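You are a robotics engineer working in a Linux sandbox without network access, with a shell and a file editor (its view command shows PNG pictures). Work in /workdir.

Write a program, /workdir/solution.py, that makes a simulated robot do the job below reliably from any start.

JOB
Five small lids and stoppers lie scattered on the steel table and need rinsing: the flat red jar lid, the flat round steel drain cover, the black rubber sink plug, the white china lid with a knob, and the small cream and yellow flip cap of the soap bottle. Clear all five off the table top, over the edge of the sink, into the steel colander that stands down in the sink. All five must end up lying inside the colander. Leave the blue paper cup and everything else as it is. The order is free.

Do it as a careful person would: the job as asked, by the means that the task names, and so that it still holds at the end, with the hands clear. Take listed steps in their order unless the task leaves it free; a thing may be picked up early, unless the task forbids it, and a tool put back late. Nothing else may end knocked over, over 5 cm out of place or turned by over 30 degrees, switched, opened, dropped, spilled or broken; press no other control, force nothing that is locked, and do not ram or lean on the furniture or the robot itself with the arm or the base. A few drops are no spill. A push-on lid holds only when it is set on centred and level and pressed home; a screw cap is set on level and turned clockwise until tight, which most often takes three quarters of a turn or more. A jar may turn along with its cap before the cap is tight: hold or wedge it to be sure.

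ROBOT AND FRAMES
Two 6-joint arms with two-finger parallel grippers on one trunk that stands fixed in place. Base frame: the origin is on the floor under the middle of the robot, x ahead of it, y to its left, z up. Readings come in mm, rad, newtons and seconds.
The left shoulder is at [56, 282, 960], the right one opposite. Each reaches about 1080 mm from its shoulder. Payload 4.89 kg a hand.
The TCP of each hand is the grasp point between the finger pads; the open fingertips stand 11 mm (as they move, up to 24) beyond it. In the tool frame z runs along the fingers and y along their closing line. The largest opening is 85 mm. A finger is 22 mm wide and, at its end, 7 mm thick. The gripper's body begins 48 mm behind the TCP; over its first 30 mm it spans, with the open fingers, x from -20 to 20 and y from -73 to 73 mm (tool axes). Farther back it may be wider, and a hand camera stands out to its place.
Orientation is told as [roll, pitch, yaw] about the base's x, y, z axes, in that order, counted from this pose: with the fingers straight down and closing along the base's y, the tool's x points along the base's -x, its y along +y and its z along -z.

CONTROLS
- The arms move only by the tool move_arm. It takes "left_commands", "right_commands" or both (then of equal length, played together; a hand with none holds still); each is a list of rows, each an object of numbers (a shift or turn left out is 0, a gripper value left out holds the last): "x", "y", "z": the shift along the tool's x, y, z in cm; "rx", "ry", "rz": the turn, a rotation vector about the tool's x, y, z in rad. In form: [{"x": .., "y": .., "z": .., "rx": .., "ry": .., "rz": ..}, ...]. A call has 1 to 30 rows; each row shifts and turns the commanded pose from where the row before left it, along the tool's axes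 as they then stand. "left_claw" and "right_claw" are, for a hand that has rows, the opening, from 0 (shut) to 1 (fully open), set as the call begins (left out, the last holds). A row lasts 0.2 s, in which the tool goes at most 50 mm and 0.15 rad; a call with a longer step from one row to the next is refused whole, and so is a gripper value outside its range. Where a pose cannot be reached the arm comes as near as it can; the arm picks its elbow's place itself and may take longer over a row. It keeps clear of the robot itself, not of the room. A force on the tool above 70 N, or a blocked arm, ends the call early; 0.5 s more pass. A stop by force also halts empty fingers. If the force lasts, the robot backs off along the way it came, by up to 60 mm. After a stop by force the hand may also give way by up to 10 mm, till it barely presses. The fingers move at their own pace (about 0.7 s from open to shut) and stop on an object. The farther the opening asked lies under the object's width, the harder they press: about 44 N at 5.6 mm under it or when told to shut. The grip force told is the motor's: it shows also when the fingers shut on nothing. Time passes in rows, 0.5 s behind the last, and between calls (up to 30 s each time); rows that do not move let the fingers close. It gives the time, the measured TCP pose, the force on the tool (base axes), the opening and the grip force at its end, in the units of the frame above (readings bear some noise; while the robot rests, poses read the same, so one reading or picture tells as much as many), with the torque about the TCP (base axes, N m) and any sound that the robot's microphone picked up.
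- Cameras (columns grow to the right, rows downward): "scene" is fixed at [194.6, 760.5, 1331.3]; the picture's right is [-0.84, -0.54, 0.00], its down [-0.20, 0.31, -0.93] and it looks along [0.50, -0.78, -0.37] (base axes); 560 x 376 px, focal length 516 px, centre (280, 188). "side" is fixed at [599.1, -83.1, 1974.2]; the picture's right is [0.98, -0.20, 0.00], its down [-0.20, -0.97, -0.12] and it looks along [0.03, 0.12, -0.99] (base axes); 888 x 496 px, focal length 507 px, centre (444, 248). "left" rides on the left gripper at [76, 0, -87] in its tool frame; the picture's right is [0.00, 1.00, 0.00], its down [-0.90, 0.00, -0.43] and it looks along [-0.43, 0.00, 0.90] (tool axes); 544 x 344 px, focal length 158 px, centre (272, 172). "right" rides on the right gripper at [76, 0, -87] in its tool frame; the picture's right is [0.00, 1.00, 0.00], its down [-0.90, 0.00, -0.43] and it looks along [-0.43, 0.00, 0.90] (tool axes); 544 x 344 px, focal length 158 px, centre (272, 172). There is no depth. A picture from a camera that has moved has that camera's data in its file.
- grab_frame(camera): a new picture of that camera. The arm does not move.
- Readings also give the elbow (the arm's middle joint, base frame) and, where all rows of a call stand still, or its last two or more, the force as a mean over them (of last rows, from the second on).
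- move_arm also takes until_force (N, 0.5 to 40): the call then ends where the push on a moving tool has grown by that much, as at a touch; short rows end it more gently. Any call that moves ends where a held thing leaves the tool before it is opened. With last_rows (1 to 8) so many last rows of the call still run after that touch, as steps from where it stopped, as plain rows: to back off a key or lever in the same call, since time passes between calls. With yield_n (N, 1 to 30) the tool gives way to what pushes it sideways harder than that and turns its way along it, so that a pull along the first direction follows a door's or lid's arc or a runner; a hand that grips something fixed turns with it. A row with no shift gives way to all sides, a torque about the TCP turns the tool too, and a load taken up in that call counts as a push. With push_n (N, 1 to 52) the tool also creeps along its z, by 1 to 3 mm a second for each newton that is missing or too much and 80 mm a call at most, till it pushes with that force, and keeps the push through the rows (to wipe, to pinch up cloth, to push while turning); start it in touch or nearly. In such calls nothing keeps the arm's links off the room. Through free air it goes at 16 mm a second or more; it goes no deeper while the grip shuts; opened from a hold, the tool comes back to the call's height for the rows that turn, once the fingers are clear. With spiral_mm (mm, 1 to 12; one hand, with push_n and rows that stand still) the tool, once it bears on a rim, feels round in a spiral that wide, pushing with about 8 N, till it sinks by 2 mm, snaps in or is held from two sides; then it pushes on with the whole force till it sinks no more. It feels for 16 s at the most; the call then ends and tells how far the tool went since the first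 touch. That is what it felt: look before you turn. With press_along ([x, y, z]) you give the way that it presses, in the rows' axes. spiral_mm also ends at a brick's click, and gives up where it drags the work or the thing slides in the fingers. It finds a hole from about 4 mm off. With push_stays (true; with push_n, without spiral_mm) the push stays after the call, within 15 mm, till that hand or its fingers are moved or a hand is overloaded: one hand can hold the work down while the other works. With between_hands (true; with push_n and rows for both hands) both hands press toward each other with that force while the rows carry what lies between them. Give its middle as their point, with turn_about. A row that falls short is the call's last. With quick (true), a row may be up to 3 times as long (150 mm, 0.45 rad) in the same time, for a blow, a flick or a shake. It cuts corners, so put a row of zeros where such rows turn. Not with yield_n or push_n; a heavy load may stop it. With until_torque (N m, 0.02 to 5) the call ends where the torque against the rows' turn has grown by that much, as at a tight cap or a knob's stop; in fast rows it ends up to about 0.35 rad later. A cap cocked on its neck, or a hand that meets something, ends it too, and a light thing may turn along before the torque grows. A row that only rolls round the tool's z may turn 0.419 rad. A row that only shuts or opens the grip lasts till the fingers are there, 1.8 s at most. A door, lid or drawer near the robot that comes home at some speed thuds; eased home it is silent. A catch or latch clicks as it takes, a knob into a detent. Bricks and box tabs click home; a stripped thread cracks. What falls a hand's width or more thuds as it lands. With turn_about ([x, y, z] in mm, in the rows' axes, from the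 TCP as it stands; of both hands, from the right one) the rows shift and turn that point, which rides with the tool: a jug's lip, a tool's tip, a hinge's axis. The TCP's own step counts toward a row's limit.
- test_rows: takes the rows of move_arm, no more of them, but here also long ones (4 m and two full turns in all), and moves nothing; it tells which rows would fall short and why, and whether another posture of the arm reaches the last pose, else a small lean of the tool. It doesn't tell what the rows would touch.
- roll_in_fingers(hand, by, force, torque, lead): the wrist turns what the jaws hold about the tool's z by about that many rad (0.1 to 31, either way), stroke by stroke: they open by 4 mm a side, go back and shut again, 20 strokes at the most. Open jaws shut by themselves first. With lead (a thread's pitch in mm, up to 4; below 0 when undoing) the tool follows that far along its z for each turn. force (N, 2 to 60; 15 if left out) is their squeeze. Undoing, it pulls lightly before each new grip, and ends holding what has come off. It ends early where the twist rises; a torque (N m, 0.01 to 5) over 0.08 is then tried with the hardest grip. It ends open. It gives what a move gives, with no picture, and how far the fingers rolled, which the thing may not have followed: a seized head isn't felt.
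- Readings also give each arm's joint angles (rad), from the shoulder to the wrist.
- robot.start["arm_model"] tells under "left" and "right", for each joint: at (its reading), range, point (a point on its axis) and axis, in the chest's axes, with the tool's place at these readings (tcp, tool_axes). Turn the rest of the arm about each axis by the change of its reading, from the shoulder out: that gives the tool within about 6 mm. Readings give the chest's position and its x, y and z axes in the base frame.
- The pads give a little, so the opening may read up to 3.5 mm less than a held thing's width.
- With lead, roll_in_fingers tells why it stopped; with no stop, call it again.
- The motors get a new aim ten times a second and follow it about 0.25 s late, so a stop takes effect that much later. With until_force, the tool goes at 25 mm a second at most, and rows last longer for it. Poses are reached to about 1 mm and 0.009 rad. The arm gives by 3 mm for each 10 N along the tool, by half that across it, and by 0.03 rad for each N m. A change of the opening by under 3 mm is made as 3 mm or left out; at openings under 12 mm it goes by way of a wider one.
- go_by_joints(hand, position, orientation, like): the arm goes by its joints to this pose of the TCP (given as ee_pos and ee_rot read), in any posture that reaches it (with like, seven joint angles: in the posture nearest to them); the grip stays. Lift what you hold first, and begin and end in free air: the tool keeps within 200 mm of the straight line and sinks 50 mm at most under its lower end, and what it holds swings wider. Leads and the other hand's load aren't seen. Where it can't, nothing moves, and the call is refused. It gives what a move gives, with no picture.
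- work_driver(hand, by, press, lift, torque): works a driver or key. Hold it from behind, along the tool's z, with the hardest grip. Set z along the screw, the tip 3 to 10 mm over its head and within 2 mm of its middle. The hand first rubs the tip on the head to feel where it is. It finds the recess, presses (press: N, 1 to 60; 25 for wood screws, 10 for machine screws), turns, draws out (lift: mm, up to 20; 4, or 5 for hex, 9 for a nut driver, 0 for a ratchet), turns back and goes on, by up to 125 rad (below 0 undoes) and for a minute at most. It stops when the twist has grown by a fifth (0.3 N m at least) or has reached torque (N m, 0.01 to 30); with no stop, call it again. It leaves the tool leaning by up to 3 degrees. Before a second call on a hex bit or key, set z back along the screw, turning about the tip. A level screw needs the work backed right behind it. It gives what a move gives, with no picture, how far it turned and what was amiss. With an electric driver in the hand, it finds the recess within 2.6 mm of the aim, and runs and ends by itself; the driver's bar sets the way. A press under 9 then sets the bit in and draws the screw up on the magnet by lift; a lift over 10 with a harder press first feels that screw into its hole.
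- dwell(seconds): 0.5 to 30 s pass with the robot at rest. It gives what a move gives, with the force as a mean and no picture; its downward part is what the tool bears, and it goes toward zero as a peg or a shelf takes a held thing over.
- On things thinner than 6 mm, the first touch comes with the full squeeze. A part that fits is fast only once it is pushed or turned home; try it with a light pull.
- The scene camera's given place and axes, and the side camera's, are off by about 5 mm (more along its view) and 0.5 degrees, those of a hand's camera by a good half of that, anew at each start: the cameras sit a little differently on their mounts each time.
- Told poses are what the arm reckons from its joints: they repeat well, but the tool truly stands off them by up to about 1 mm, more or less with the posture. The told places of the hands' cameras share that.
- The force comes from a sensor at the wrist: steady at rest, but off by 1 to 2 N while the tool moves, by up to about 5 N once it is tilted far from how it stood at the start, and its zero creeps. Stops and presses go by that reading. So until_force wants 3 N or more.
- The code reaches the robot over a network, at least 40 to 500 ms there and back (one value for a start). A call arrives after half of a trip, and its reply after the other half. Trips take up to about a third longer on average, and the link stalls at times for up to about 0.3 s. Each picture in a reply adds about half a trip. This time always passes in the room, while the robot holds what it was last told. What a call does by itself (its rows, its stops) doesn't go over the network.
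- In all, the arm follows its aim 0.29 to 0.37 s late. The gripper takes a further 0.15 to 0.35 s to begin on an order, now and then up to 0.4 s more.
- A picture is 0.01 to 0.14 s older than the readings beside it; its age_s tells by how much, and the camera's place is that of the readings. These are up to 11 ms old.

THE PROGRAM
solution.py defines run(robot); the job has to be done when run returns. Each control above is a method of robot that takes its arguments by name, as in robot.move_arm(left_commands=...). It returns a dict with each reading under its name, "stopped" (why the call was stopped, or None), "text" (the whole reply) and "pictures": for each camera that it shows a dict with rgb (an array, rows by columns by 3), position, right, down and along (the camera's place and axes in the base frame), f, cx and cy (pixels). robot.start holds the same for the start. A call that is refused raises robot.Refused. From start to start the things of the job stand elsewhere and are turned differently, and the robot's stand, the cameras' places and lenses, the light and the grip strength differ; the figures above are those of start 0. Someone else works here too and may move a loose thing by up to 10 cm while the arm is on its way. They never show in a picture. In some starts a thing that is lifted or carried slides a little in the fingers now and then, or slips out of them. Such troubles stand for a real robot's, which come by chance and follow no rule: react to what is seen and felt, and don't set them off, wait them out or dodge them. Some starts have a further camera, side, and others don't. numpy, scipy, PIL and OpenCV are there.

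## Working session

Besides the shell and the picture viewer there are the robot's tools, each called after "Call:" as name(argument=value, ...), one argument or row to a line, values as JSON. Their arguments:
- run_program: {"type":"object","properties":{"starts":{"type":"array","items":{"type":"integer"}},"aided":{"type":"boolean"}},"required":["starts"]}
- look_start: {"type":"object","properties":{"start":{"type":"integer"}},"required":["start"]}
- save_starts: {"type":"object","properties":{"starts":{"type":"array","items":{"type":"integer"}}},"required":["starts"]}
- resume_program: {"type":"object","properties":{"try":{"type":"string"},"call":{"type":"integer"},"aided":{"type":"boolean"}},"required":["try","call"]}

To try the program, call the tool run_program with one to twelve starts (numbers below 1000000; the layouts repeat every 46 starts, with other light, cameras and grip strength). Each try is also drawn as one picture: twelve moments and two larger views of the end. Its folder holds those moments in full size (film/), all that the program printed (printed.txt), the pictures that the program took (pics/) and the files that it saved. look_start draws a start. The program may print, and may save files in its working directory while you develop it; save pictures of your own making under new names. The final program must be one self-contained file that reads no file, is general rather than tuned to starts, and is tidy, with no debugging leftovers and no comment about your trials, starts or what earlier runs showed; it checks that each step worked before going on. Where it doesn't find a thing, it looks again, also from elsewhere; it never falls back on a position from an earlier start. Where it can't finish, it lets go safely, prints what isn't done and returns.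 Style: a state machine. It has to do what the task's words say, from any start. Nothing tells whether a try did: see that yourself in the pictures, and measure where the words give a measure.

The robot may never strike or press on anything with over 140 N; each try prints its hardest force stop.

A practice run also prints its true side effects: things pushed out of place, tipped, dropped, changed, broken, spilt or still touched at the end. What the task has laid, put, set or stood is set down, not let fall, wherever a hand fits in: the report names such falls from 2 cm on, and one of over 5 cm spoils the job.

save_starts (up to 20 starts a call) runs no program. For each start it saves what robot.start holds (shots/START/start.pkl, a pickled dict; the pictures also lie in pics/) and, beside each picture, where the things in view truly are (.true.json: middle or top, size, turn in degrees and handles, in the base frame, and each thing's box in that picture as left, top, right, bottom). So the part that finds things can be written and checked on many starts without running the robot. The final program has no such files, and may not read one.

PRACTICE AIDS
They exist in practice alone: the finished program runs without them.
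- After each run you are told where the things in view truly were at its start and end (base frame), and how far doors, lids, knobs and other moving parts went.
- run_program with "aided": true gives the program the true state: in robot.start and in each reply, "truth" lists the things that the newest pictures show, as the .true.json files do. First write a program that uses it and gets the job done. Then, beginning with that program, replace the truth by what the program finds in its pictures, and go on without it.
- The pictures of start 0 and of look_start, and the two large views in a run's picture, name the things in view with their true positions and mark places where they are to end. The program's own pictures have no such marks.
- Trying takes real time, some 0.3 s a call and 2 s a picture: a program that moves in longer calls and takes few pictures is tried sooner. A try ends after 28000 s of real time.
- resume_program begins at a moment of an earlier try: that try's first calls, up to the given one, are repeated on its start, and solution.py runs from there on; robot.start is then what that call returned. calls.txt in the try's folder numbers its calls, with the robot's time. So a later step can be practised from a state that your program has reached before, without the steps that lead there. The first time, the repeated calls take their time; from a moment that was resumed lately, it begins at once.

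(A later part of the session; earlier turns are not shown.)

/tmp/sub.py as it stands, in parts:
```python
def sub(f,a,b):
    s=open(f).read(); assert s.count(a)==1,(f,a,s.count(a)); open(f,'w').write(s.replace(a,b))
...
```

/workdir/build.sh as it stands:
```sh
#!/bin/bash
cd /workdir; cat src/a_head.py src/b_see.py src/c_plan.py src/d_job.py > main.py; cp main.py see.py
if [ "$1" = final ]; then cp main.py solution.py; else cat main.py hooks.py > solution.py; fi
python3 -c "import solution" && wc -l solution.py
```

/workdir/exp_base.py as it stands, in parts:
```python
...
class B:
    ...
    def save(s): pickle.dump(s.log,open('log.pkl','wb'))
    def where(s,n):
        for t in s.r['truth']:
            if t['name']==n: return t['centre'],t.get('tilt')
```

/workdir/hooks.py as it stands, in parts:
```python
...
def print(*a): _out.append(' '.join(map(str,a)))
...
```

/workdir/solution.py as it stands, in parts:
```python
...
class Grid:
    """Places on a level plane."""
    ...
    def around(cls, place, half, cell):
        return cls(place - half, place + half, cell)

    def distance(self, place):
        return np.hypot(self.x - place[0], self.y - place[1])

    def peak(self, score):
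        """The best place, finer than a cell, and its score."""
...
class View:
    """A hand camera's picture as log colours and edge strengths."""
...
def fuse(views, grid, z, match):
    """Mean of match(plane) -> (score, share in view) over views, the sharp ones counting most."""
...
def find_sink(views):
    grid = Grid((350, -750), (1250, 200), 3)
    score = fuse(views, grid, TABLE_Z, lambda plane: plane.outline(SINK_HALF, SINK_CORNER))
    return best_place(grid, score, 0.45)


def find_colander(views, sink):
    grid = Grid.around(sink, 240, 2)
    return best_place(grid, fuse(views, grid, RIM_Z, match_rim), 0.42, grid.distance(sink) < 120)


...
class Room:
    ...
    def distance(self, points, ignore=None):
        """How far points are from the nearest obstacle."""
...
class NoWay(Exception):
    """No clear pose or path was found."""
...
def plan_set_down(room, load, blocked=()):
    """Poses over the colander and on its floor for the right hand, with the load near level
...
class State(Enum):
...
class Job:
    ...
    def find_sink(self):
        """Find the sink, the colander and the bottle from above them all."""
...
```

Call:
run_program(
  starts=[30,31,32,33,34,35,36,37,38,39],
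)

```text
start 30: the program ran to its end; ended at 262 s after 137 calls; force stops 0; side effects: none; picture: runs/023_start30/film.png
truly, at the start (base frame, mm): sink plug middle [753.0, 249.0, 918.0], turned -166.0 degrees; colander middle [724.0, -280.0, 775.0], turned -91.0 degrees; sugar bowl lid middle [556.0, 387.0, 922.0], turned 40.0 degrees; soap bottle cap middle [831.0, 100.0, 918.0], turned -90.0 degrees; red jar lid middle [571.0, 130.0, 907.0], turned -90.0 degrees; steel drain cover middle [583.0, 6.0, 907.0], turned 14.0 degrees; paper cup middle [771.0, 430.0, 947.0], turned -90.0 degrees; soap bottle flip lid middle [831.0, 64.0, 927.0], turned to 152.0 degrees (shut 0.0, open 165.0); dish soap bottle middle [756.0, -483.0, 1029.0], turned -124.0 degrees
truly, at the end (base frame, mm): sink plug middle [755.0, -270.0, 756.0], turned 163.0 degrees; colander middle [724.0, -280.0, 775.0], turned -91.0 degrees; sugar bowl lid middle [712.0, -311.0, 766.0], turned -68.0 degrees; soap bottle cap middle [685.0, -279.0, 772.0], turned 130.0 degrees; red jar lid middle [710.0, -251.0, 738.0], turned -13.0 degrees; steel drain cover middle [733.0, -309.0, 738.0], turned -73.0 degrees; paper cup middle [771.0, 430.0, 947.0], turned -90.0 degrees; dish soap bottle middle [756.0, -483.0, 1029.0], turned -124.0 degrees
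truly, parts that move: soap bottle flip lid turns from 0 (shut) to 165 (open) degrees: 152 at the start, 152 to 152.1 on the way, 152.1 at the end; tap spout turns from 0 (shut) to 140 (open) degrees: 0 at the start, 0 to 0 on the way, 0 at the end; tap lever turns from 0 (shut) to 42 (open) degrees: 0 at the start, 0 to 0 on the way, 0 at the end; tap temperature knob turns from 0 (shut) to 90 (open) degrees: -0 at the start, -0 to -0 on the way, -0 at the end
All five lie in the colander.

start 31: the program ran to its end; ended at 355 s after 169 calls; force stops 0; side effects: none; picture: runs/023_start31/film.png
truly, at the start (base frame, mm): sink plug middle [936.0, 138.0, 918.0], turned 31.0 degrees; colander middle [857.0, -311.0, 775.0], turned 107.0 degrees; sugar bowl lid middle [643.0, 111.0, 922.0], turned -26.0 degrees; soap bottle cap middle [809.0, 0.0, 918.0], turned -90.0 degrees; red jar lid middle [549.0, 30.0, 907.0], turned -90.0 degrees; steel drain cover middle [659.0, -109.0, 907.0], turned 169.0 degrees; paper cup middle [749.0, 330.0, 947.0], turned -90.0 degrees; soap bottle flip lid middle [809.0, -36.0, 927.0], turned to 152.0 degrees (shut 0.0, open 165.0); dish soap bottle middle [590.0, -589.0, 1029.0], turned 48.0 degrees
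truly, at the end (base frame, mm): sink plug middle [851.0, -351.0, 757.0], turned -94.0 degrees; colander middle [852.0, -313.0, 775.0], turned 106.0 degrees; sugar bowl lid middle [830.0, -291.0, 760.0], turned -91.0 degrees; soap bottle cap middle [890.0, -311.0, 756.0], turned 145.0 degrees; red jar lid middle [883.0, -304.0, 738.0], turned -115.0 degrees; steel drain cover middle [818.0, -304.0, 738.0], turned -101.0 degrees; dish soap bottle middle [590.0, -589.0, 1029.0], turned 48.0 degrees; paper cup middle [749.0, 330.0, 947.0], turned -90.0 degrees; can opener head middle [445.0, 893.0, 917.0], slid to -0.0 (shut 0.0, open 100.0)
truly, parts that move: soap bottle flip lid turns from 0 (shut) to 165 (open) degrees: 152 at the start, 51.8 to 152.2 on the way, 51.8 at the end; can opener head slides from 0 (shut) to 100 (open) mm: -0 at the start, -0 to -0 on the way, -0 at the end; tap spout turns from 0 (shut) to 140 (open) degrees: 0 at the start, 0 to 0 on the way, 0 at the end; tap lever turns from 0 (shut) to 42 (open) degrees: 0 at the start, 0 to 0 on the way, 0 at the end; tap temperature knob turns from 0 (shut) to 90 (open) degrees: -0 at the start, -0 to -0 on the way, -0 at the end; can opener crank turns from 0 (shut) to 360 (open) degrees: 0 at the start, 0 to 0 on the way, 0 at the end
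All five lie in the colander.

start 32: the program ran to its end; ended at 575 s after 264 calls; force stops 0; side effects: none; picture: runs/023_start32/film.png
truly, at the start (base frame, mm): sink plug middle [887.0, 147.0, 918.0], turned -47.0 degrees; colander middle [789.0, -332.0, 775.0], turned 172.0 degrees; sugar bowl lid middle [619.0, 268.0, 922.0], turned -22.0 degrees; soap bottle cap middle [805.0, 50.0, 918.0], turned -90.0 degrees; red jar lid middle [545.0, 80.0, 907.0], turned -90.0 degrees; steel drain cover middle [830.0, -47.0, 907.0], turned -22.0 degrees; paper cup middle [745.0, 380.0, 947.0], turned -90.0 degrees; soap bottle flip lid middle [805.0, 14.0, 927.0], turned to 152.0 degrees (shut 0.0, open 165.0); dish soap bottle middle [548.0, -542.0, 1029.0], turned -69.0 degrees
truly, at the end (base frame, mm): sink plug middle [787.0, -294.0, 756.0], turned -132.0 degrees; colander middle [789.0, -327.0, 775.0], turned 172.0 degrees; sugar bowl lid middle [824.0, -327.0, 770.0], turned -69.0 degrees; soap bottle cap middle [786.0, -377.0, 748.0], turned 150.0 degrees; red jar lid middle [822.0, -333.0, 738.0], turned -126.0 degrees; steel drain cover middle [755.0, -327.0, 738.0], turned -127.0 degrees; dish soap bottle middle [548.0, -542.0, 1029.0], turned -69.0 degrees; paper cup middle [745.0, 380.0, 947.0], turned -90.0 degrees
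truly, parts that move: soap bottle flip lid turns from 0 (shut) to 165 (open) degrees: 152 at the start, 152 to 152.1 on the way, 152.1 at the end; tap spout turns from 0 (shut) to 140 (open) degrees: 0 at the start, 0 to 0 on the way, 0 at the end; tap lever turns from 0 (shut) to 42 (open) degrees: 0 at the start, 0 to 0 on the way, 0 at the end; tap temperature knob turns from 0 (shut) to 90 (open) degrees: -0 at the start, -0 to -0 on the way, -0 at the end; can opener crank turns from 0 (shut) to 360 (open) degrees: 0 at the start, 0 to 0 on the way, 0 at the end
Trouble in CARRY: the colander is not in sight.
Trouble in CARRY: the colander is not in sight.
Trouble in CARRY: the colander is not in sight.
All five lie in the colander.

start 33: the program ran to its end; ended at 283 s after 140 calls; force stops 0; side effects: none; picture: runs/023_start33/film.png
truly, at the start (base frame, mm): sink plug middle [589.0, -59.0, 918.0], turned -152.0 degrees; colander middle [780.0, -284.0, 775.0], turned -3.0 degrees; sugar bowl lid middle [762.0, 141.0, 922.0], turned 59.0 degrees; soap bottle cap middle [825.0, 0.0, 918.0], turned -90.0 degrees; red jar lid middle [565.0, 30.0, 907.0], turned -90.0 degrees; steel drain cover middle [725.0, -33.0, 907.0], turned 33.0 degrees; dish soap bottle middle [554.0, -489.0, 1029.0], turned -174.0 degrees; paper cup middle [765.0, 330.0, 947.0], turned -90.0 degrees; soap bottle flip lid middle [825.0, -36.0, 927.0], turned to 152.0 degrees (shut 0.0, open 165.0)
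truly, at the end (base frame, mm): sink plug middle [748.0, -266.0, 755.0], turned -178.0 degrees; colander middle [777.0, -280.0, 775.0], turned -6.0 degrees; sugar bowl lid middle [808.0, -270.0, 765.0], turned 14.0 degrees; soap bottle cap middle [765.0, -323.0, 756.0], turned 132.0 degrees; red jar lid middle [803.0, -260.0, 738.0], turned -80.0 degrees; steel drain cover middle [776.0, -314.0, 738.0], turned -67.0 degrees; dish soap bottle middle [554.0, -489.0, 1029.0], turned -174.0 degrees; paper cup middle [765.0, 330.0, 947.0], turned -90.0 degrees
truly, parts that move: soap bottle flip lid turns from 0 (shut) to 165 (open) degrees: 152 at the start, 152 to 152.1 on the way, 152.1 at the end; can opener head slides from 0 (shut) to 100 (open) mm: -0 at the start, -0 to -0 on the way, -0 at the end; tap spout turns from 0 (shut) to 140 (open) degrees: 0 at the start, 0 to 0 on the way, 0 at the end; tap lever turns from 0 (shut) to 42 (open) degrees: 0 at the start, 0 to 0 on the way, 0 at the end; tap temperature knob turns from 0 (shut) to 90 (open) degrees: -0 at the start, -0 to -0 on the way, -0 at the end; can opener crank turns from 0 (shut) to 360 (open) degrees: 0 at the start, 0 to 0 on the way, 0 at the end
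All five lie in the colander.

start 34: the program ran to its end; ended at 396 s after 174 calls; force stops 0; side effects: none; picture: runs/023_start34/film.png
truly, at the start (base frame, mm): sink plug middle [874.0, 247.0, 918.0], turned -172.0 degrees; colander middle [848.0, -233.0, 775.0], turned -174.0 degrees; sugar bowl lid middle [626.0, 463.0, 922.0], turned 68.0 degrees; soap bottle cap middle [867.0, 50.0, 918.0], turned -90.0 degrees; red jar lid middle [607.0, 80.0, 907.0], turned -90.0 degrees; steel drain cover middle [579.0, 203.0, 907.0], turned 25.0 degrees
truly, at the end (base frame, mm): sink plug middle [815.0, -222.0, 754.0], turned 134.0 degrees; colander middle [847.0, -232.0, 775.0], turned -174.0 degrees; sugar bowl lid middle [876.0, -205.0, 766.0], turned -8.0 degrees; soap bottle cap middle [846.0, -272.0, 759.0], turned -175.0 degrees; red jar lid middle [875.0, -216.0, 738.0], turned -90.0 degrees; steel drain cover middle [852.0, -265.0, 738.0], turned -87.0 degrees; dish soap bottle middle [626.0, -556.0, 1029.0], turned -91.0 degrees; can opener crank middle [403.0, 943.0, 1017.0], turned to 0.0 degrees (shut 0.0, open 360.0); paper cup middle [807.0, 380.0, 947.0], turned -90.0 degrees
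truly, parts that move: can opener crank turns from 0 (shut) to 360 (open) degrees: 0 at the start, 0 to 0 on the way, 0 at the end; silver drive wheel turns from 0 (shut) to 360 (open) degrees: 0 at the start, 0 to 0 on the way, 0 at the end; soap bottle flip lid turns from 0 (shut) to 165 (open) degrees: 152 at the start, 152 to 152.1 on the way, 152.1 at the end; tap spout turns from 0 (shut) to 140 (open) degrees: 0 at the start, 0 to 0 on the way, 0 at the end; tap lever turns from 0 (shut) to 42 (open) degrees: 0 at the start, 0 to 0 on the way, 0 at the end; tap temperature knob turns from 0 (shut) to 90 (open) degrees: -0 at the start, -0 to -0 on the way, -0 at the end
All five lie in the colander.

start 35: the program ran to its end; ended at 318 s after 156 calls; force stops 0; side effects: none; picture: runs/023_start35/film.png
truly, at the start (base frame, mm): sink plug middle [812.0, 188.0, 918.0], turned 121.0 degrees; colander middle [841.0, -203.0, 775.0], turned 73.0 degrees; sugar bowl lid middle [661.0, 267.0, 922.0], turned -179.0 degrees; soap bottle cap middle [824.0, 100.0, 918.0], turned -90.0 degrees; red jar lid middle [564.0, 130.0, 907.0], turned -90.0 degrees; steel drain cover middle [575.0, 257.0, 907.0], turned 121.0 degrees; paper cup middle [764.0, 430.0, 947.0], turned -90.0 degrees; soap bottle flip lid middle [824.0, 64.0, 927.0], turned to 152.0 degrees (shut 0.0, open 165.0)
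truly, at the end (base frame, mm): sink plug middle [815.0, -179.0, 755.0], turned 54.0 degrees; colander middle [839.0, -203.0, 775.0], turned 73.0 degrees; sugar bowl lid middle [877.0, -190.0, 766.0], turned 129.0 degrees; soap bottle cap middle [823.0, -230.0, 755.0], turned 148.0 degrees; red jar lid middle [871.0, -196.0, 738.0], turned -123.0 degrees; steel drain cover middle [826.0, -233.0, 738.0], turned -14.0 degrees; paper cup middle [764.0, 430.0, 947.0], turned -90.0 degrees; dish soap bottle middle [805.0, -496.0, 1029.0], turned -142.0 degrees
truly, parts that move: soap bottle flip lid turns from 0 (shut) to 165 (open) degrees: 152 at the start, 152 to 152.2 on the way, 152.2 at the end; tap spout turns from 0 (shut) to 140 (open) degrees: 0 at the start, 0 to 0 on the way, 0 at the end; tap lever turns from 0 (shut) to 42 (open) degrees: 0 at the start, 0 to 0 on the way, 0 at the end; tap temperature knob turns from 0 (shut) to 90 (open) degrees: -0 at the start, -0 to -0 on the way, -0 at the end
All five lie in the colander.

start 36: the program ran to its end; ended at 272 s after 154 calls; force stops 0; side effects: none; picture: runs/023_start36/film.png
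truly, at the start (base frame, mm): sink plug middle [752.0, -74.0, 918.0], turned -89.0 degrees; colander middle [789.0, -278.0, 775.0], turned -4.0 degrees; sugar bowl lid middle [490.0, 309.0, 922.0], turned 131.0 degrees; soap bottle cap middle [797.0, 0.0, 918.0], turned -90.0 degrees; red jar lid middle [537.0, 30.0, 907.0], turned -90.0 degrees; steel drain cover middle [601.0, -108.0, 907.0], turned 32.0 degrees; paper cup middle [737.0, 330.0, 947.0], turned -90.0 degrees; dish soap bottle middle [667.0, -594.0, 1029.0], turned -41.0 degrees; soap bottle flip lid middle [797.0, -36.0, 927.0], turned to 152.0 degrees (shut 0.0, open 165.0); tap spout middle [932.0, -364.0, 1200.0], turned to 0.0 degrees (shut 0.0, open 140.0)
truly, at the end (base frame, mm): sink plug middle [816.0, -241.0, 771.0], turned -77.0 degrees; colander middle [790.0, -280.0, 775.0], turned -5.0 degrees; sugar bowl lid middle [766.0, -268.0, 758.0], turned 71.0 degrees; soap bottle cap middle [807.0, -319.0, 755.0], turned 140.0 degrees; red jar lid middle [816.0, -262.0, 738.0], turned -71.0 degrees; steel drain cover middle [793.0, -313.0, 738.0], turned -63.0 degrees; dish soap bottle middle [667.0, -594.0, 1029.0], turned -41.0 degrees; paper cup middle [737.0, 330.0, 947.0], turned -90.0 degrees; can opener crank middle [303.0, 893.0, 1017.0], turned to 0.0 degrees (shut 0.0, open 360.0); can opener head middle [395.0, 893.0, 917.0], slid to -0.0 (shut 0.0, open 100.0)
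truly, parts that move: soap bottle flip lid turns from 0 (shut) to 165 (open) degrees: 152 at the start, 142 to 152.2 on the way, 142.1 at the end; tap spout turns from 0 (shut) to 140 (open) degrees: 0 at the start, 0 to 0 on the way, 0 at the end; can opener crank turns from 0 (shut) to 360 (open) degrees: 0 at the start, 0 to 0 on the way, 0 at the end; can opener head slides from 0 (shut) to 100 (open) mm: -0 at the start, -0 to -0 on the way, -0 at the end; tap lever turns from 0 (shut) to 42 (open) degrees: 0 at the start, 0 to 0 on the way, 0 at the end; tap temperature knob turns from 0 (shut) to 90 (open) degrees: -0 at the start, -0 to -0 on the way, -0 at the end
All five lie in the colander.

start 37: the program ran to its end; ended at 346 s after 180 calls; force stops 0; side effects: none; picture: runs/023_start37/film.png
truly, at the start (base frame, mm): sink plug middle [565.0, 351.0, 918.0], turned -98.0 degrees; colander middle [820.0, -269.0, 775.0], turned 154.0 degrees; sugar bowl lid middle [561.0, 493.0, 922.0], turned -35.0 degrees; soap bottle cap middle [860.0, 100.0, 918.0], turned -90.0 degrees; red jar lid middle [600.0, 130.0, 907.0], turned -90.0 degrees; steel drain cover middle [568.0, 50.0, 907.0], turned 171.0 degrees; paper cup middle [800.0, 430.0, 947.0], turned -90.0 degrees
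truly, at the end (base frame, mm): sink plug middle [771.0, -269.0, 759.0], turned -142.0 degrees; colander middle [814.0, -267.0, 775.0], turned 150.0 degrees; sugar bowl lid middle [819.0, -232.0, 765.0], turned -147.0 degrees; soap bottle cap middle [819.0, -314.0, 755.0], turned 172.0 degrees; red jar lid middle [820.0, -240.0, 738.0], turned -45.0 degrees; steel drain cover middle [834.0, -287.0, 741.0], turned 92.0 degrees; paper cup middle [800.0, 430.0, 947.0], turned -90.0 degrees; dish soap bottle middle [772.0, -498.0, 1029.0], turned 5.0 degrees
truly, parts that move: tap spout turns from 0 (shut) to 140 (open) degrees: 0 at the start, 0 to 0 on the way, 0 at the end; soap bottle flip lid turns from 0 (shut) to 165 (open) degrees: 152 at the start, 152 to 152.2 on the way, 152.2 at the end; tap lever turns from 0 (shut) to 42 (open) degrees: 0 at the start, 0 to 0 on the way, 0 at the end; tap temperature knob turns from 0 (shut) to 90 (open) degrees: -0 at the start, -0 to -0 on the way, -0 at the end
All five lie in the colander.

start 38: the program ran to its end; ended at 374 s after 201 calls; force stops 0; side effects: none; picture: runs/023_start38/film.png
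truly, at the start (base frame, mm): sink plug middle [957.0, 193.0, 918.0], turned 66.0 degrees; colander middle [880.0, -297.0, 775.0], turned -2.0 degrees; sugar bowl lid middle [708.0, 223.0, 922.0], turned 60.0 degrees; soap bottle cap middle [888.0, 50.0, 918.0], turned -90.0 degrees; red jar lid middle [628.0, 80.0, 907.0], turned -90.0 degrees; steel drain cover middle [832.0, 258.0, 907.0], turned -97.0 degrees; soap bottle flip lid middle [888.0, 14.0, 927.0], turned to 152.0 degrees (shut 0.0, open 165.0)
truly, at the end (base frame, mm): sink plug middle [863.0, -325.0, 754.0], turned 35.0 degrees; colander middle [877.0, -297.0, 775.0], turned -2.0 degrees; sugar bowl lid middle [911.0, -304.0, 764.0], turned 8.0 degrees; soap bottle cap middle [865.0, -263.0, 756.0], turned 72.0 degrees; red jar lid middle [910.0, -291.0, 738.0], turned -128.0 degrees; steel drain cover middle [854.0, -270.0, 738.0], turned -40.0 degrees; can opener crank middle [403.0, 943.0, 1017.0], turned to 0.0 degrees (shut 0.0, open 360.0); paper cup middle [828.0, 380.0, 947.0], turned -90.0 degrees
truly, parts that move: soap bottle flip lid turns from 0 (shut) to 165 (open) degrees: 152 at the start, 152 to 152.2 on the way, 152.2 at the end; can opener crank turns from 0 (shut) to 360 (open) degrees: 0 at the start, 0 to 0 on the way, 0 at the end; silver drive wheel turns from 0 (shut) to 360 (open) degrees: 0 at the start, 0 to 0 on the way, 0 at the end; tap spout turns from 0 (shut) to 140 (open) degrees: 0 at the start, 0 to 0 on the way, 0 at the end; tap lever turns from 0 (shut) to 42 (open) degrees: 0 at the start, 0 to 0 on the way, 0 at the end; tap temperature knob turns from 0 (shut) to 90 (open) degrees: -0 at the start, -0 to -0 on the way, -0 at the end
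All five lie in the colander.

start 39: the program ran to its end; ended at 304 s after 159 calls; force stops 0; side effects: none; picture: runs/023_start39/film.png
truly, at the start (base frame, mm): sink plug middle [808.0, 20.0, 918.0], turned 102.0 degrees; colander middle [808.0, -271.0, 775.0], turned 113.0 degrees; sugar bowl lid middle [653.0, 396.0, 922.0], turned 91.0 degrees; soap bottle cap middle [806.0, 100.0, 918.0], turned -90.0 degrees; red jar lid middle [546.0, 130.0, 907.0], turned -90.0 degrees; steel drain cover middle [612.0, 17.0, 907.0], turned -27.0 degrees; paper cup middle [746.0, 430.0, 947.0], turned -90.0 degrees; soap bottle flip lid middle [806.0, 64.0, 927.0], turned to 152.0 degrees (shut 0.0, open 165.0); dish soap bottle middle [749.0, -499.0, 1029.0], turned -29.0 degrees
truly, at the end (base frame, mm): sink plug middle [773.0, -238.0, 772.0], turned 49.0 degrees; colander middle [804.0, -271.0, 775.0], turned 113.0 degrees; sugar bowl lid middle [779.0, -276.0, 758.0], turned 9.0 degrees; soap bottle cap middle [838.0, -259.0, 755.0], turned -155.0 degrees; red jar lid middle [806.0, -239.0, 738.0], turned -42.0 degrees; steel drain cover middle [829.0, -292.0, 738.0], turned -87.0 degrees; paper cup middle [746.0, 430.0, 947.0], turned -90.0 degrees; dish soap bottle middle [749.0, -499.0, 1029.0], turned -29.0 degrees
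truly, parts that move: soap bottle flip lid turns from 0 (shut) to 165 (open) degrees: 152 at the start, 140.3 to 152.2 on the way, 140.4 at the end; tap spout turns from 0 (shut) to 140 (open) degrees: 0 at the start, 0 to 0 on the way, 0 at the end; tap lever turns from 0 (shut) to 42 (open) degrees: 0 at the start, 0 to 0 on the way, 0 at the end; tap temperature knob turns from 0 (shut) to 90 (open) degrees: -0 at the start, -0 to -0 on the way, -0 at the end
All five lie in the colander.
```

View /workdir/runs/023_start32/film.png

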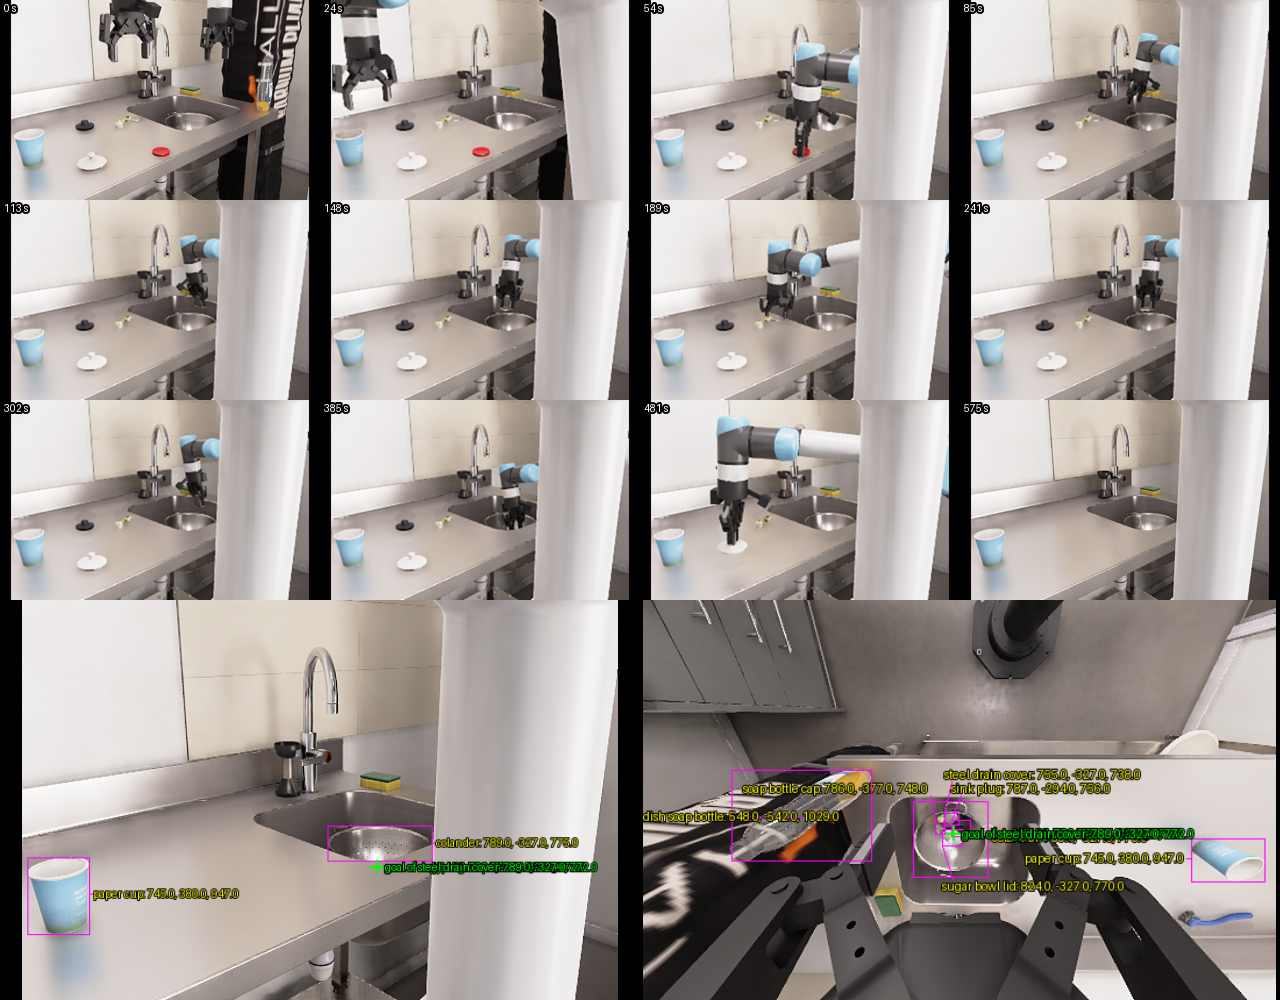

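```bash
cd /workdir && cat runs/023_start32/printed.txt; ls runs/023_start32 runs/023_start32/pics | head -120; head -c 1500 runs/023_start32/calls.txt
```

```text
Trouble in CARRY: the colander is not in sight.
Trouble in CARRY: the colander is not in sight.
Trouble in CARRY: the colander is not in sight.
All five lie in the colander.
runs/023_start32:
calls.txt
film
film.png
pics
printed.txt
solution.py

runs/023_start32/pics:
000_left.json
000_left.png
000_right.json
000_right.png
000_scene.json
000_scene.png
000_side.json
000_side.png
006_right.json
006_right.png
008_right.json
008_right.png
011_right.json
011_right.png
013_right.json
013_right.png
015_right.json
015_right.png
018_right.json
018_right.png
021_left.json
021_left.png
024_left.json
024_left.png
026_left.json
026_left.png
029_left.json
029_left.png
031_left.json
031_left.png
035_right.json
035_right.png
048_right.json
048_right.png
058_right.json
058_right.png
063_right.json
063_right.png
079_right.json
079_right.png
082_right.json
082_right.png
085_right.json
085_right.png
088_right.json
088_right.png
108_right.json
108_right.png
122_right.json
122_right.png
125_right.json
125_right.png
127_right.json
127_right.png
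130_right.json
130_right.png
148_right.json
148_right.png
161_right.json
161_right.png
163_right.json
163_right.png
166_right.json
166_right.png
168_right.json
168_right.png
187_right.json
187_right.png
199_right.json
199_right.png
208_right.json
208_right.png
211_left.json
211_left.png
228_right.json
228_right.png
238_right.json
238_right.png
247_right.json
247_right.png
249_right.json
249_right.png
261_right.json
261_right.png
269_right.json
269_right.png
274_right.json
274_right.png
284_right.json
284_right.png
293_right.json
293_right.png
297_left.json
297_left.png
299_left.json
299_left.png
301_left.json
301_left.png
303_left.json
303_left.png
305_left.json
305_left.png
1 1.7 s move_arm
2 2.9 s move_arm
3 5.7 s move_arm
4 7.0 s move_arm
5 7.1 s grab_frame
6 8.8 s move_arm
7 8.9 s grab_frame
8 11.0 s move_arm
9 11.2 s grab_frame
10 13.4 s move_arm
11 13.5 s grab_frame
12 15.8 s move_arm
13 15.9 s grab_frame
14 19.3 s move_arm
15 19.4 s grab_frame
16 21.9 s move_arm
17 24.3 s move_arm
18 24.4 s grab_frame
19 26.7 s move_arm
20 26.9 s grab_frame
21 28.9 s move_arm
22 29.1 s grab_frame
23 30.8 s move_arm
24 31.0 s grab_frame
25 33.4 s move_arm
26 33.5 s grab_frame
27 42.2 s move_arm
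28 45.4 s move_arm
29 45.6 s grab_frame
30 47.2 s move_arm
31 48.2 s move_arm
32 51.0 s move_arm
33 52.1 s move_arm
34 54.4 s move_arm
35 56.0 s move_arm
36 59.1 s move_arm
37 61.3 s move_arm
38 62.3 s move_arm
39 62.5 s grab_frame
40 63.6 s move_arm
41 70.5 s move_arm
42 74.2 s move_arm
43 75.3 s dwell
44 76.7 s move_arm
45 79.3 s move_arm
46 81.0 s move_arm
47 81.1 s grab_frame
48 84.6 s move_arm
49 86.5 s move_arm
50 88.1 s move_arm
51 88.2 s grab_frame
52 90.0 s move_arm
53 91.1 s move_arm
54 93.8 s move_arm
55 94.9 s move_arm
56 97.2 s move_arm
57 98.6 s move_arm
58 100.5 s move_arm
59 106.3 s move_arm
60 107.4 s move_arm
61 110.7 s move_arm
62 112.7 s move_arm
63 112.8 s grab_frame
64 120.2 s move_arm
65 120.3 s grab_frame
66 127.6 s move_arm
67 127.8 s grab_frame
68 135.2 s move_arm
69 135.3 s grab_frame
70 141.9 s move_arm
71 148.4 s move_arm
72 155.8 s move_arm
73 157.9 s move_arm
74 161.2 s move_arm
75 162.3 s move_arm
76 168.2 s move_arm
77 169.2 s move_ar
```

```bash
cd /workdir && cat > /tmp/chk32.py <<'EOF'
import json, sys, numpy as np, cv2
from PIL import Image
sys.path.insert(0,'/workdir')
import solution as S
d='/workdir/runs/023_start32/pics/'
def load(n):
    j=json.load(open(d+n+'.json'))
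    j['rgb']=np.array(Image.open(d+n+'.png').convert('RGB'))
    return j
print(json.load(open(d+'079_right.json')))
vs=[S.View(load(n)) for n in ('006_right','008_right','011_right','013_right','015_right')]
sink=S.find_sink(vs); print(sink, S.find_colander(vs,sink))
tiles=[]
for n in ['048','058','079','082','085','088','122','125','127','130','161','163','166','168','199','208']:
    p=load(n+'_right'); v=S.View(p,laden=n not in('058','208'))
    g=S.Grid.around(sink,240,2)
    sc=S.fuse([v],g,S.RIM_Z,S.match_rim)
    pl,val=g.peak(np.where(g.distance(sink)<120,sc,-1))
    print(n,np.round(p['position']),np.round(pl,1),round(val,2))
    im=p['rgb'].copy(); cv2.putText(im,n,(5,20),0,0.7,(255,0,0),2); tiles.append(cv2.resize(im,(408,258)))
Image.fromarray(np.vstack([np.hstack(tiles[i:i+4]) for i in range(0,16,4)])).save('/tmp/c32.png')
EOF
python3 /tmp/chk32.py
```

```text
{'position': [791.1, -272.4, 997.1], 'right': [0.9535, -0.3001, -0.0278], 'down': [-0.2194, -0.7543, 0.6188], 'along': [-0.2068, -0.5839, -0.7851], 'f': 158.2, 'cx': 272.0, 'cy': 172.0, 'age_s': 0.047}
[ 790.49957846 -287.51728561] [ 784.54353702 -335.17746927]
048 [ 737. -334. 1009.] [ 785.5 -334.2] 0.53
058 [ 738. -334. 1009.] [ 779.9 -334.2] 0.54
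079 [ 791. -272.  997.] [ 791.2 -327.8] 0.48
082 [ 787. -382. 1001.] [ 790.2 -341.1] 0.54
085 [ 802. -281.  998.] [ 791.2 -327.3] 0.48
088 [ 790. -385. 1001.] [ 791.3 -341. ] 0.56
122 [ 801. -279.  998.] [ 791.1 -327.3] 0.48
125 [ 789. -385. 1000.] [ 791.7 -339.7] 0.56
127 [ 805. -278.  997.] [ 791.4 -327.2] 0.5
130 [ 786. -380. 1001.] [ 791.2 -339.5] 0.55
161 [ 803. -280.  996.] [ 791.4 -327.5] 0.48
163 [ 794. -385. 1000.] [ 791.4 -341.1] 0.54
166 [ 806. -284.  997.] [ 787.1 -331.2] 0.47
168 [ 794. -387. 1001.] [ 791.8 -341.4] 0.55
199 [ 704. -344. 1031.] [ 785.6 -334.1] 0.62
208 [ 698. -337. 1031.] [ 785.  -333.9] 0.58
```

View /tmp/c32.png

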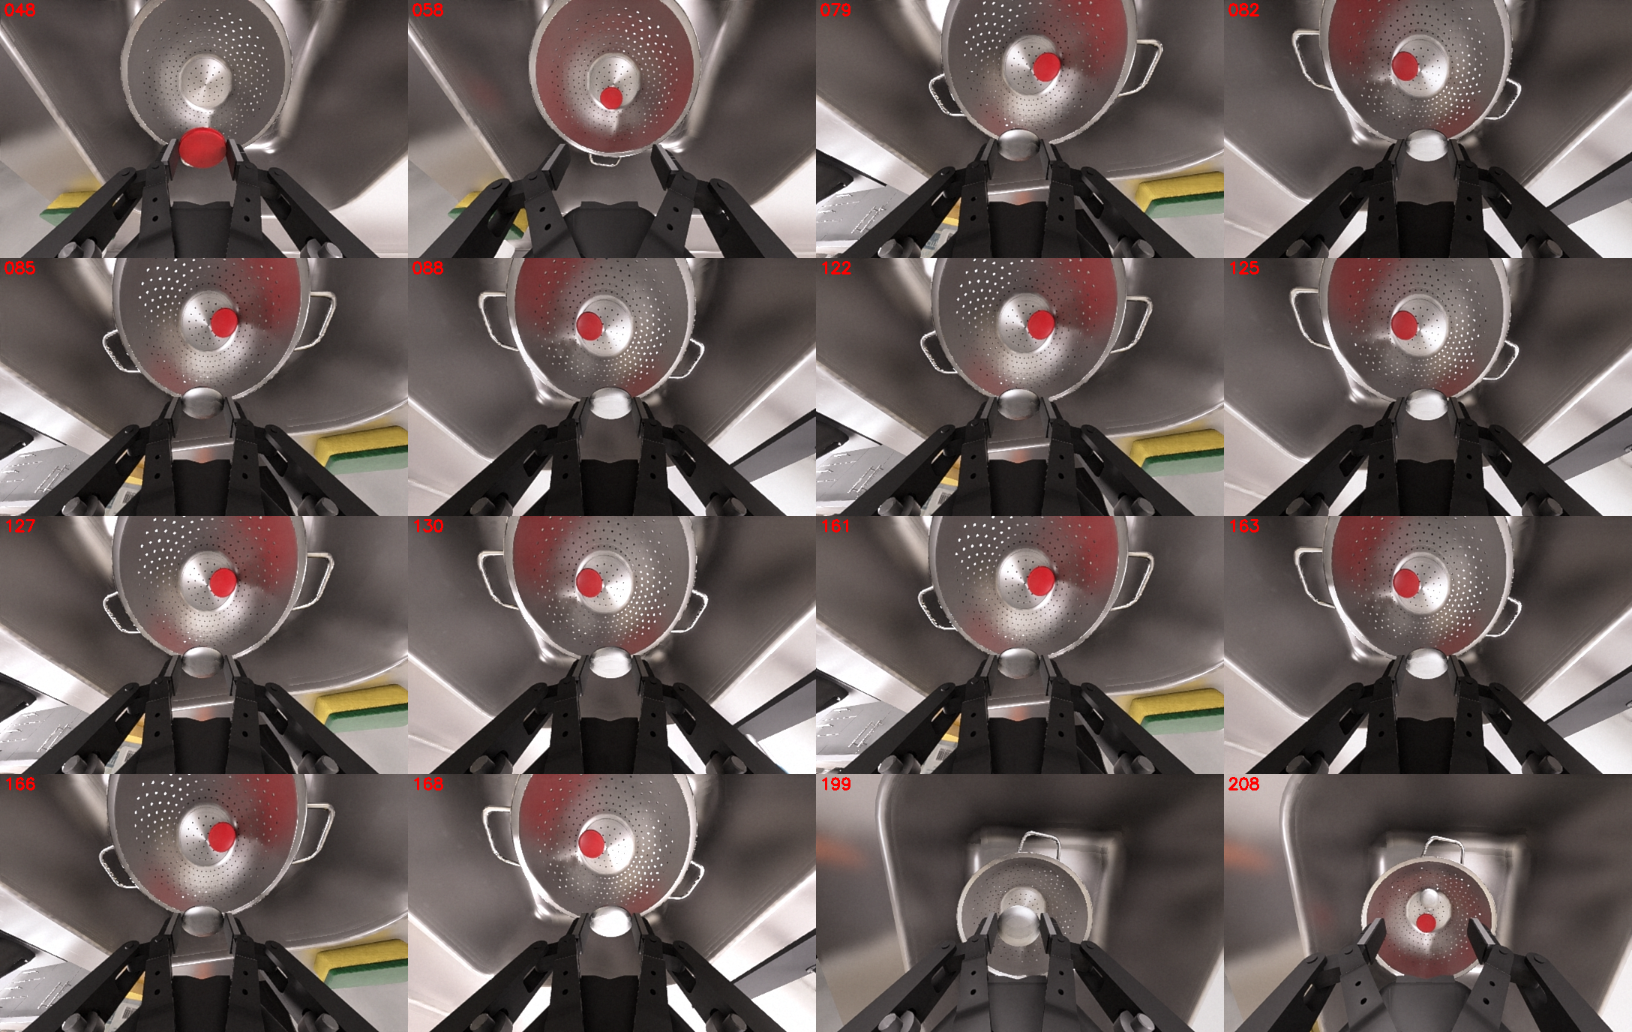

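```bash
cd /workdir && python3 - <<'EOF'
import glob, numpy as np, cv2
from PIL import Image
fs=sorted(glob.glob('runs/023_start31/pics/*_right.png'))[6:]
print([f[-13:-10] for f in fs])
fs=fs[-6:]
t=[]
for f in fs:
    im=np.array(Image.open(f).convert('RGB')); cv2.putText(im,f[-13:-10],(5,20),0,0.7,(255,0,0),2); t.append(im)
Image.fromarray(np.vstack([np.hstack(t[:3]),np.hstack(t[3:])])).save('/tmp/c31.png')
EOF
grep -n "for _ in range(4)" -A 22 src/d_job.py; cat sub.py
```

```text
['018', '036', '052', '063', '065', '078', '089', '112', '124', '133', '138', '152', '161', '163', '174', '182', '192']
361:        for _ in range(4):
362-            self.entry, self.floor = plan_set_down(room, hand.load, self.blocked)
363-            if hand.pose[1] > room.sink[1] + SINK_HALF:
364-                with suppress(NoWay):
365-                    bank, over = plan_crossing(room, self.entry, hand.balls())
366-                    self.travel(bank)
367-                    hand.go(over, 48)
368-            self.travel(self.entry)
369-            colander = find_colander([hand.look()], room.sink)
370-            if colander is None:
371-                colander = find_colander(self.look_round(room.colander, TABLE_Z), room.sink)
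372-            if colander is None:
373-                break
374-            shift, room.colander = colander - room.colander, colander
375-            if np.linalg.norm(shift) < 10:
376-                self.entry, self.floor = shifted([self.entry, self.floor], (*shift, 0))
377-                self.travel(self.entry)
378-                return State.SET_DOWN
379-        raise NoWay("the colander is not in sight")
380-
381-    def set_down(self):
382-        """Lower the load till it bears on the colander or on what lies in it, and let go."""
383-        hand = self.hand
def sub(f,a,b):
    s=open(f).read(); assert s.count(a)==1,(f,a,s.count(a)); open(f,'w').write(s.replace(a,b))
A,B,C,D='src/a_head.py','src/b_see.py','src/c_plan.py','src/d_job.py'
```

View /tmp/c31.png

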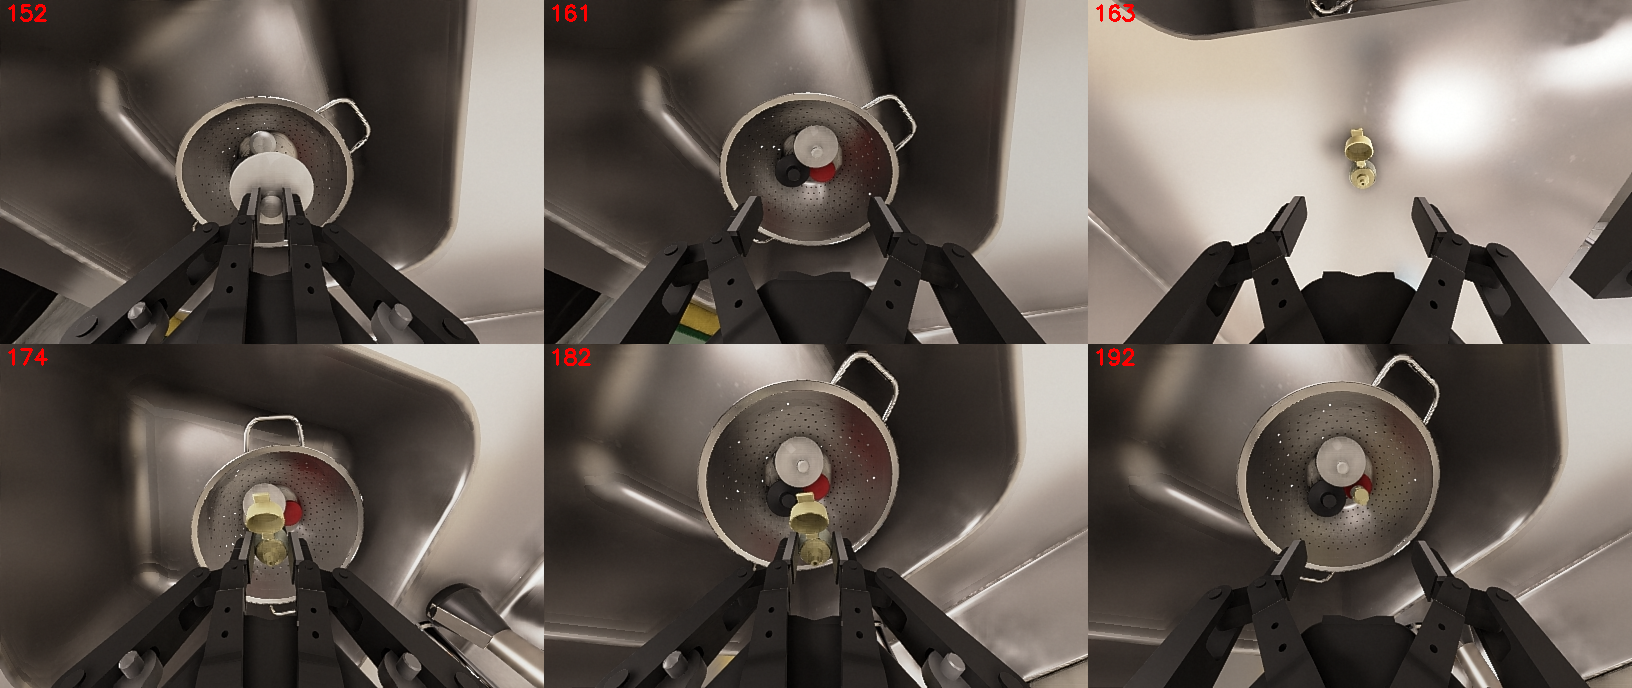

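```bash
cd /workdir && cp solution.py solution_v023.py && python3 - <<'EOF'
from sub import *
sub(D,'''        for _ in range(4):
            self.entry, self.floor = plan_set_down(room, hand.load, self.blocked)''','''        for look in range(4):
            self.entry, self.floor = plan_set_down(room, hand.load, self.blocked)''')
sub(D,'''            if colander is None:
                break
            shift, room.colander = colander - room.colander, colander
''','''            if colander is None:
                raise NoWay("the colander is not in sight")
            if look > 0 and np.linalg.norm(colander - room.colander) < 20:
                colander = (colander + room.colander) / 2  # views from two sides differ a little
            shift, room.colander = colander - room.colander, colander
''')
sub(D,'''                return State.SET_DOWN
        raise NoWay("the colander is not in sight")
''','''                return State.SET_DOWN
        raise NoWay("the colander is seen in a new place at each look")
''')
EOF
./build.sh final && diff solution_v023.py solution.py; awk 'length>100' solution.py | wc -l; python3 -c "import solution"
```

```text
1255 solution.py
1160c1160
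<         for _ in range(4):
---
>         for look in range(4):
1172c1172,1174
<                 break
---
>                 raise NoWay("the colander is not in sight")
>             if look > 0 and np.linalg.norm(colander - room.colander) < 20:
>                 colander = (colander + room.colander) / 2  # views from two sides differ a little
1178c1180
<         raise NoWay("the colander is not in sight")
---
>         raise NoWay("the colander is seen in a new place at each look")
0
```

Call:
run_program(
  starts=[32],
)

```text
start 32: the program ran to its end; ended at 323 s after 170 calls; force stops 0; side effects: none; picture: runs/024_start32/film.png
truly, at the start (base frame, mm): sink plug middle [887.0, 147.0, 918.0], turned -47.0 degrees; colander middle [789.0, -332.0, 775.0], turned 172.0 degrees; sugar bowl lid middle [619.0, 268.0, 922.0], turned -22.0 degrees; soap bottle cap middle [805.0, 50.0, 918.0], turned -90.0 degrees; red jar lid middle [545.0, 80.0, 907.0], turned -90.0 degrees; steel drain cover middle [830.0, -47.0, 907.0], turned -22.0 degrees; paper cup middle [745.0, 380.0, 947.0], turned -90.0 degrees; soap bottle flip lid middle [805.0, 14.0, 927.0], turned to 152.0 degrees (shut 0.0, open 165.0); dish soap bottle middle [548.0, -542.0, 1029.0], turned -69.0 degrees
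truly, at the end (base frame, mm): sink plug middle [766.0, -307.0, 754.0], turned -115.0 degrees; colander middle [789.0, -332.0, 775.0], turned 172.0 degrees; sugar bowl lid middle [825.0, -324.0, 765.0], turned -67.0 degrees; soap bottle cap middle [795.0, -366.0, 756.0], turned -99.0 degrees; red jar lid middle [821.0, -328.0, 738.0], turned -125.0 degrees; steel drain cover middle [777.0, -362.0, 738.0], turned -152.0 degrees; dish soap bottle middle [548.0, -542.0, 1029.0], turned -69.0 degrees; paper cup middle [745.0, 380.0, 947.0], turned -90.0 degrees
truly, parts that move: soap bottle flip lid turns from 0 (shut) to 165 (open) degrees: 152 at the start, 152 to 152.1 on the way, 152.1 at the end; tap spout turns from 0 (shut) to 140 (open) degrees: 0 at the start, 0 to 0 on the way, 0 at the end; tap lever turns from 0 (shut) to 42 (open) degrees: 0 at the start, 0 to 0 on the way, 0 at the end; tap temperature knob turns from 0 (shut) to 90 (open) degrees: -0 at the start, -0 to -0 on the way, -0 at the end; can opener crank turns from 0 (shut) to 360 (open) degrees: 0 at the start, 0 to 0 on the way, 0 at the end
All five lie in the colander.
```

```bash
cd /workdir && (ls runs | sed 's/.*start//' ; ls shots 2>/dev/null) | sort -n | uniq | tr '\n' ' '; echo; for n in 7001 7108 7215 7322 7429 7536; do echo $n $((n%46)); done
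```

```text
0 1 2 3 4 5 6 7 8 9 10 11 12 13 14 15 16 17 18 19 20 21 22 23 24 25 26 27 28 29 30 31 32 33 34 35 36 37 38 39 46 47 59 64 66 71 75 93 97 98 101 104 105 110 111 112 114 116 117 118 121 143 145 153 163 167 213 259 
7001 9
7108 24
7215 39
7322 8
7429 23
7536 38
```

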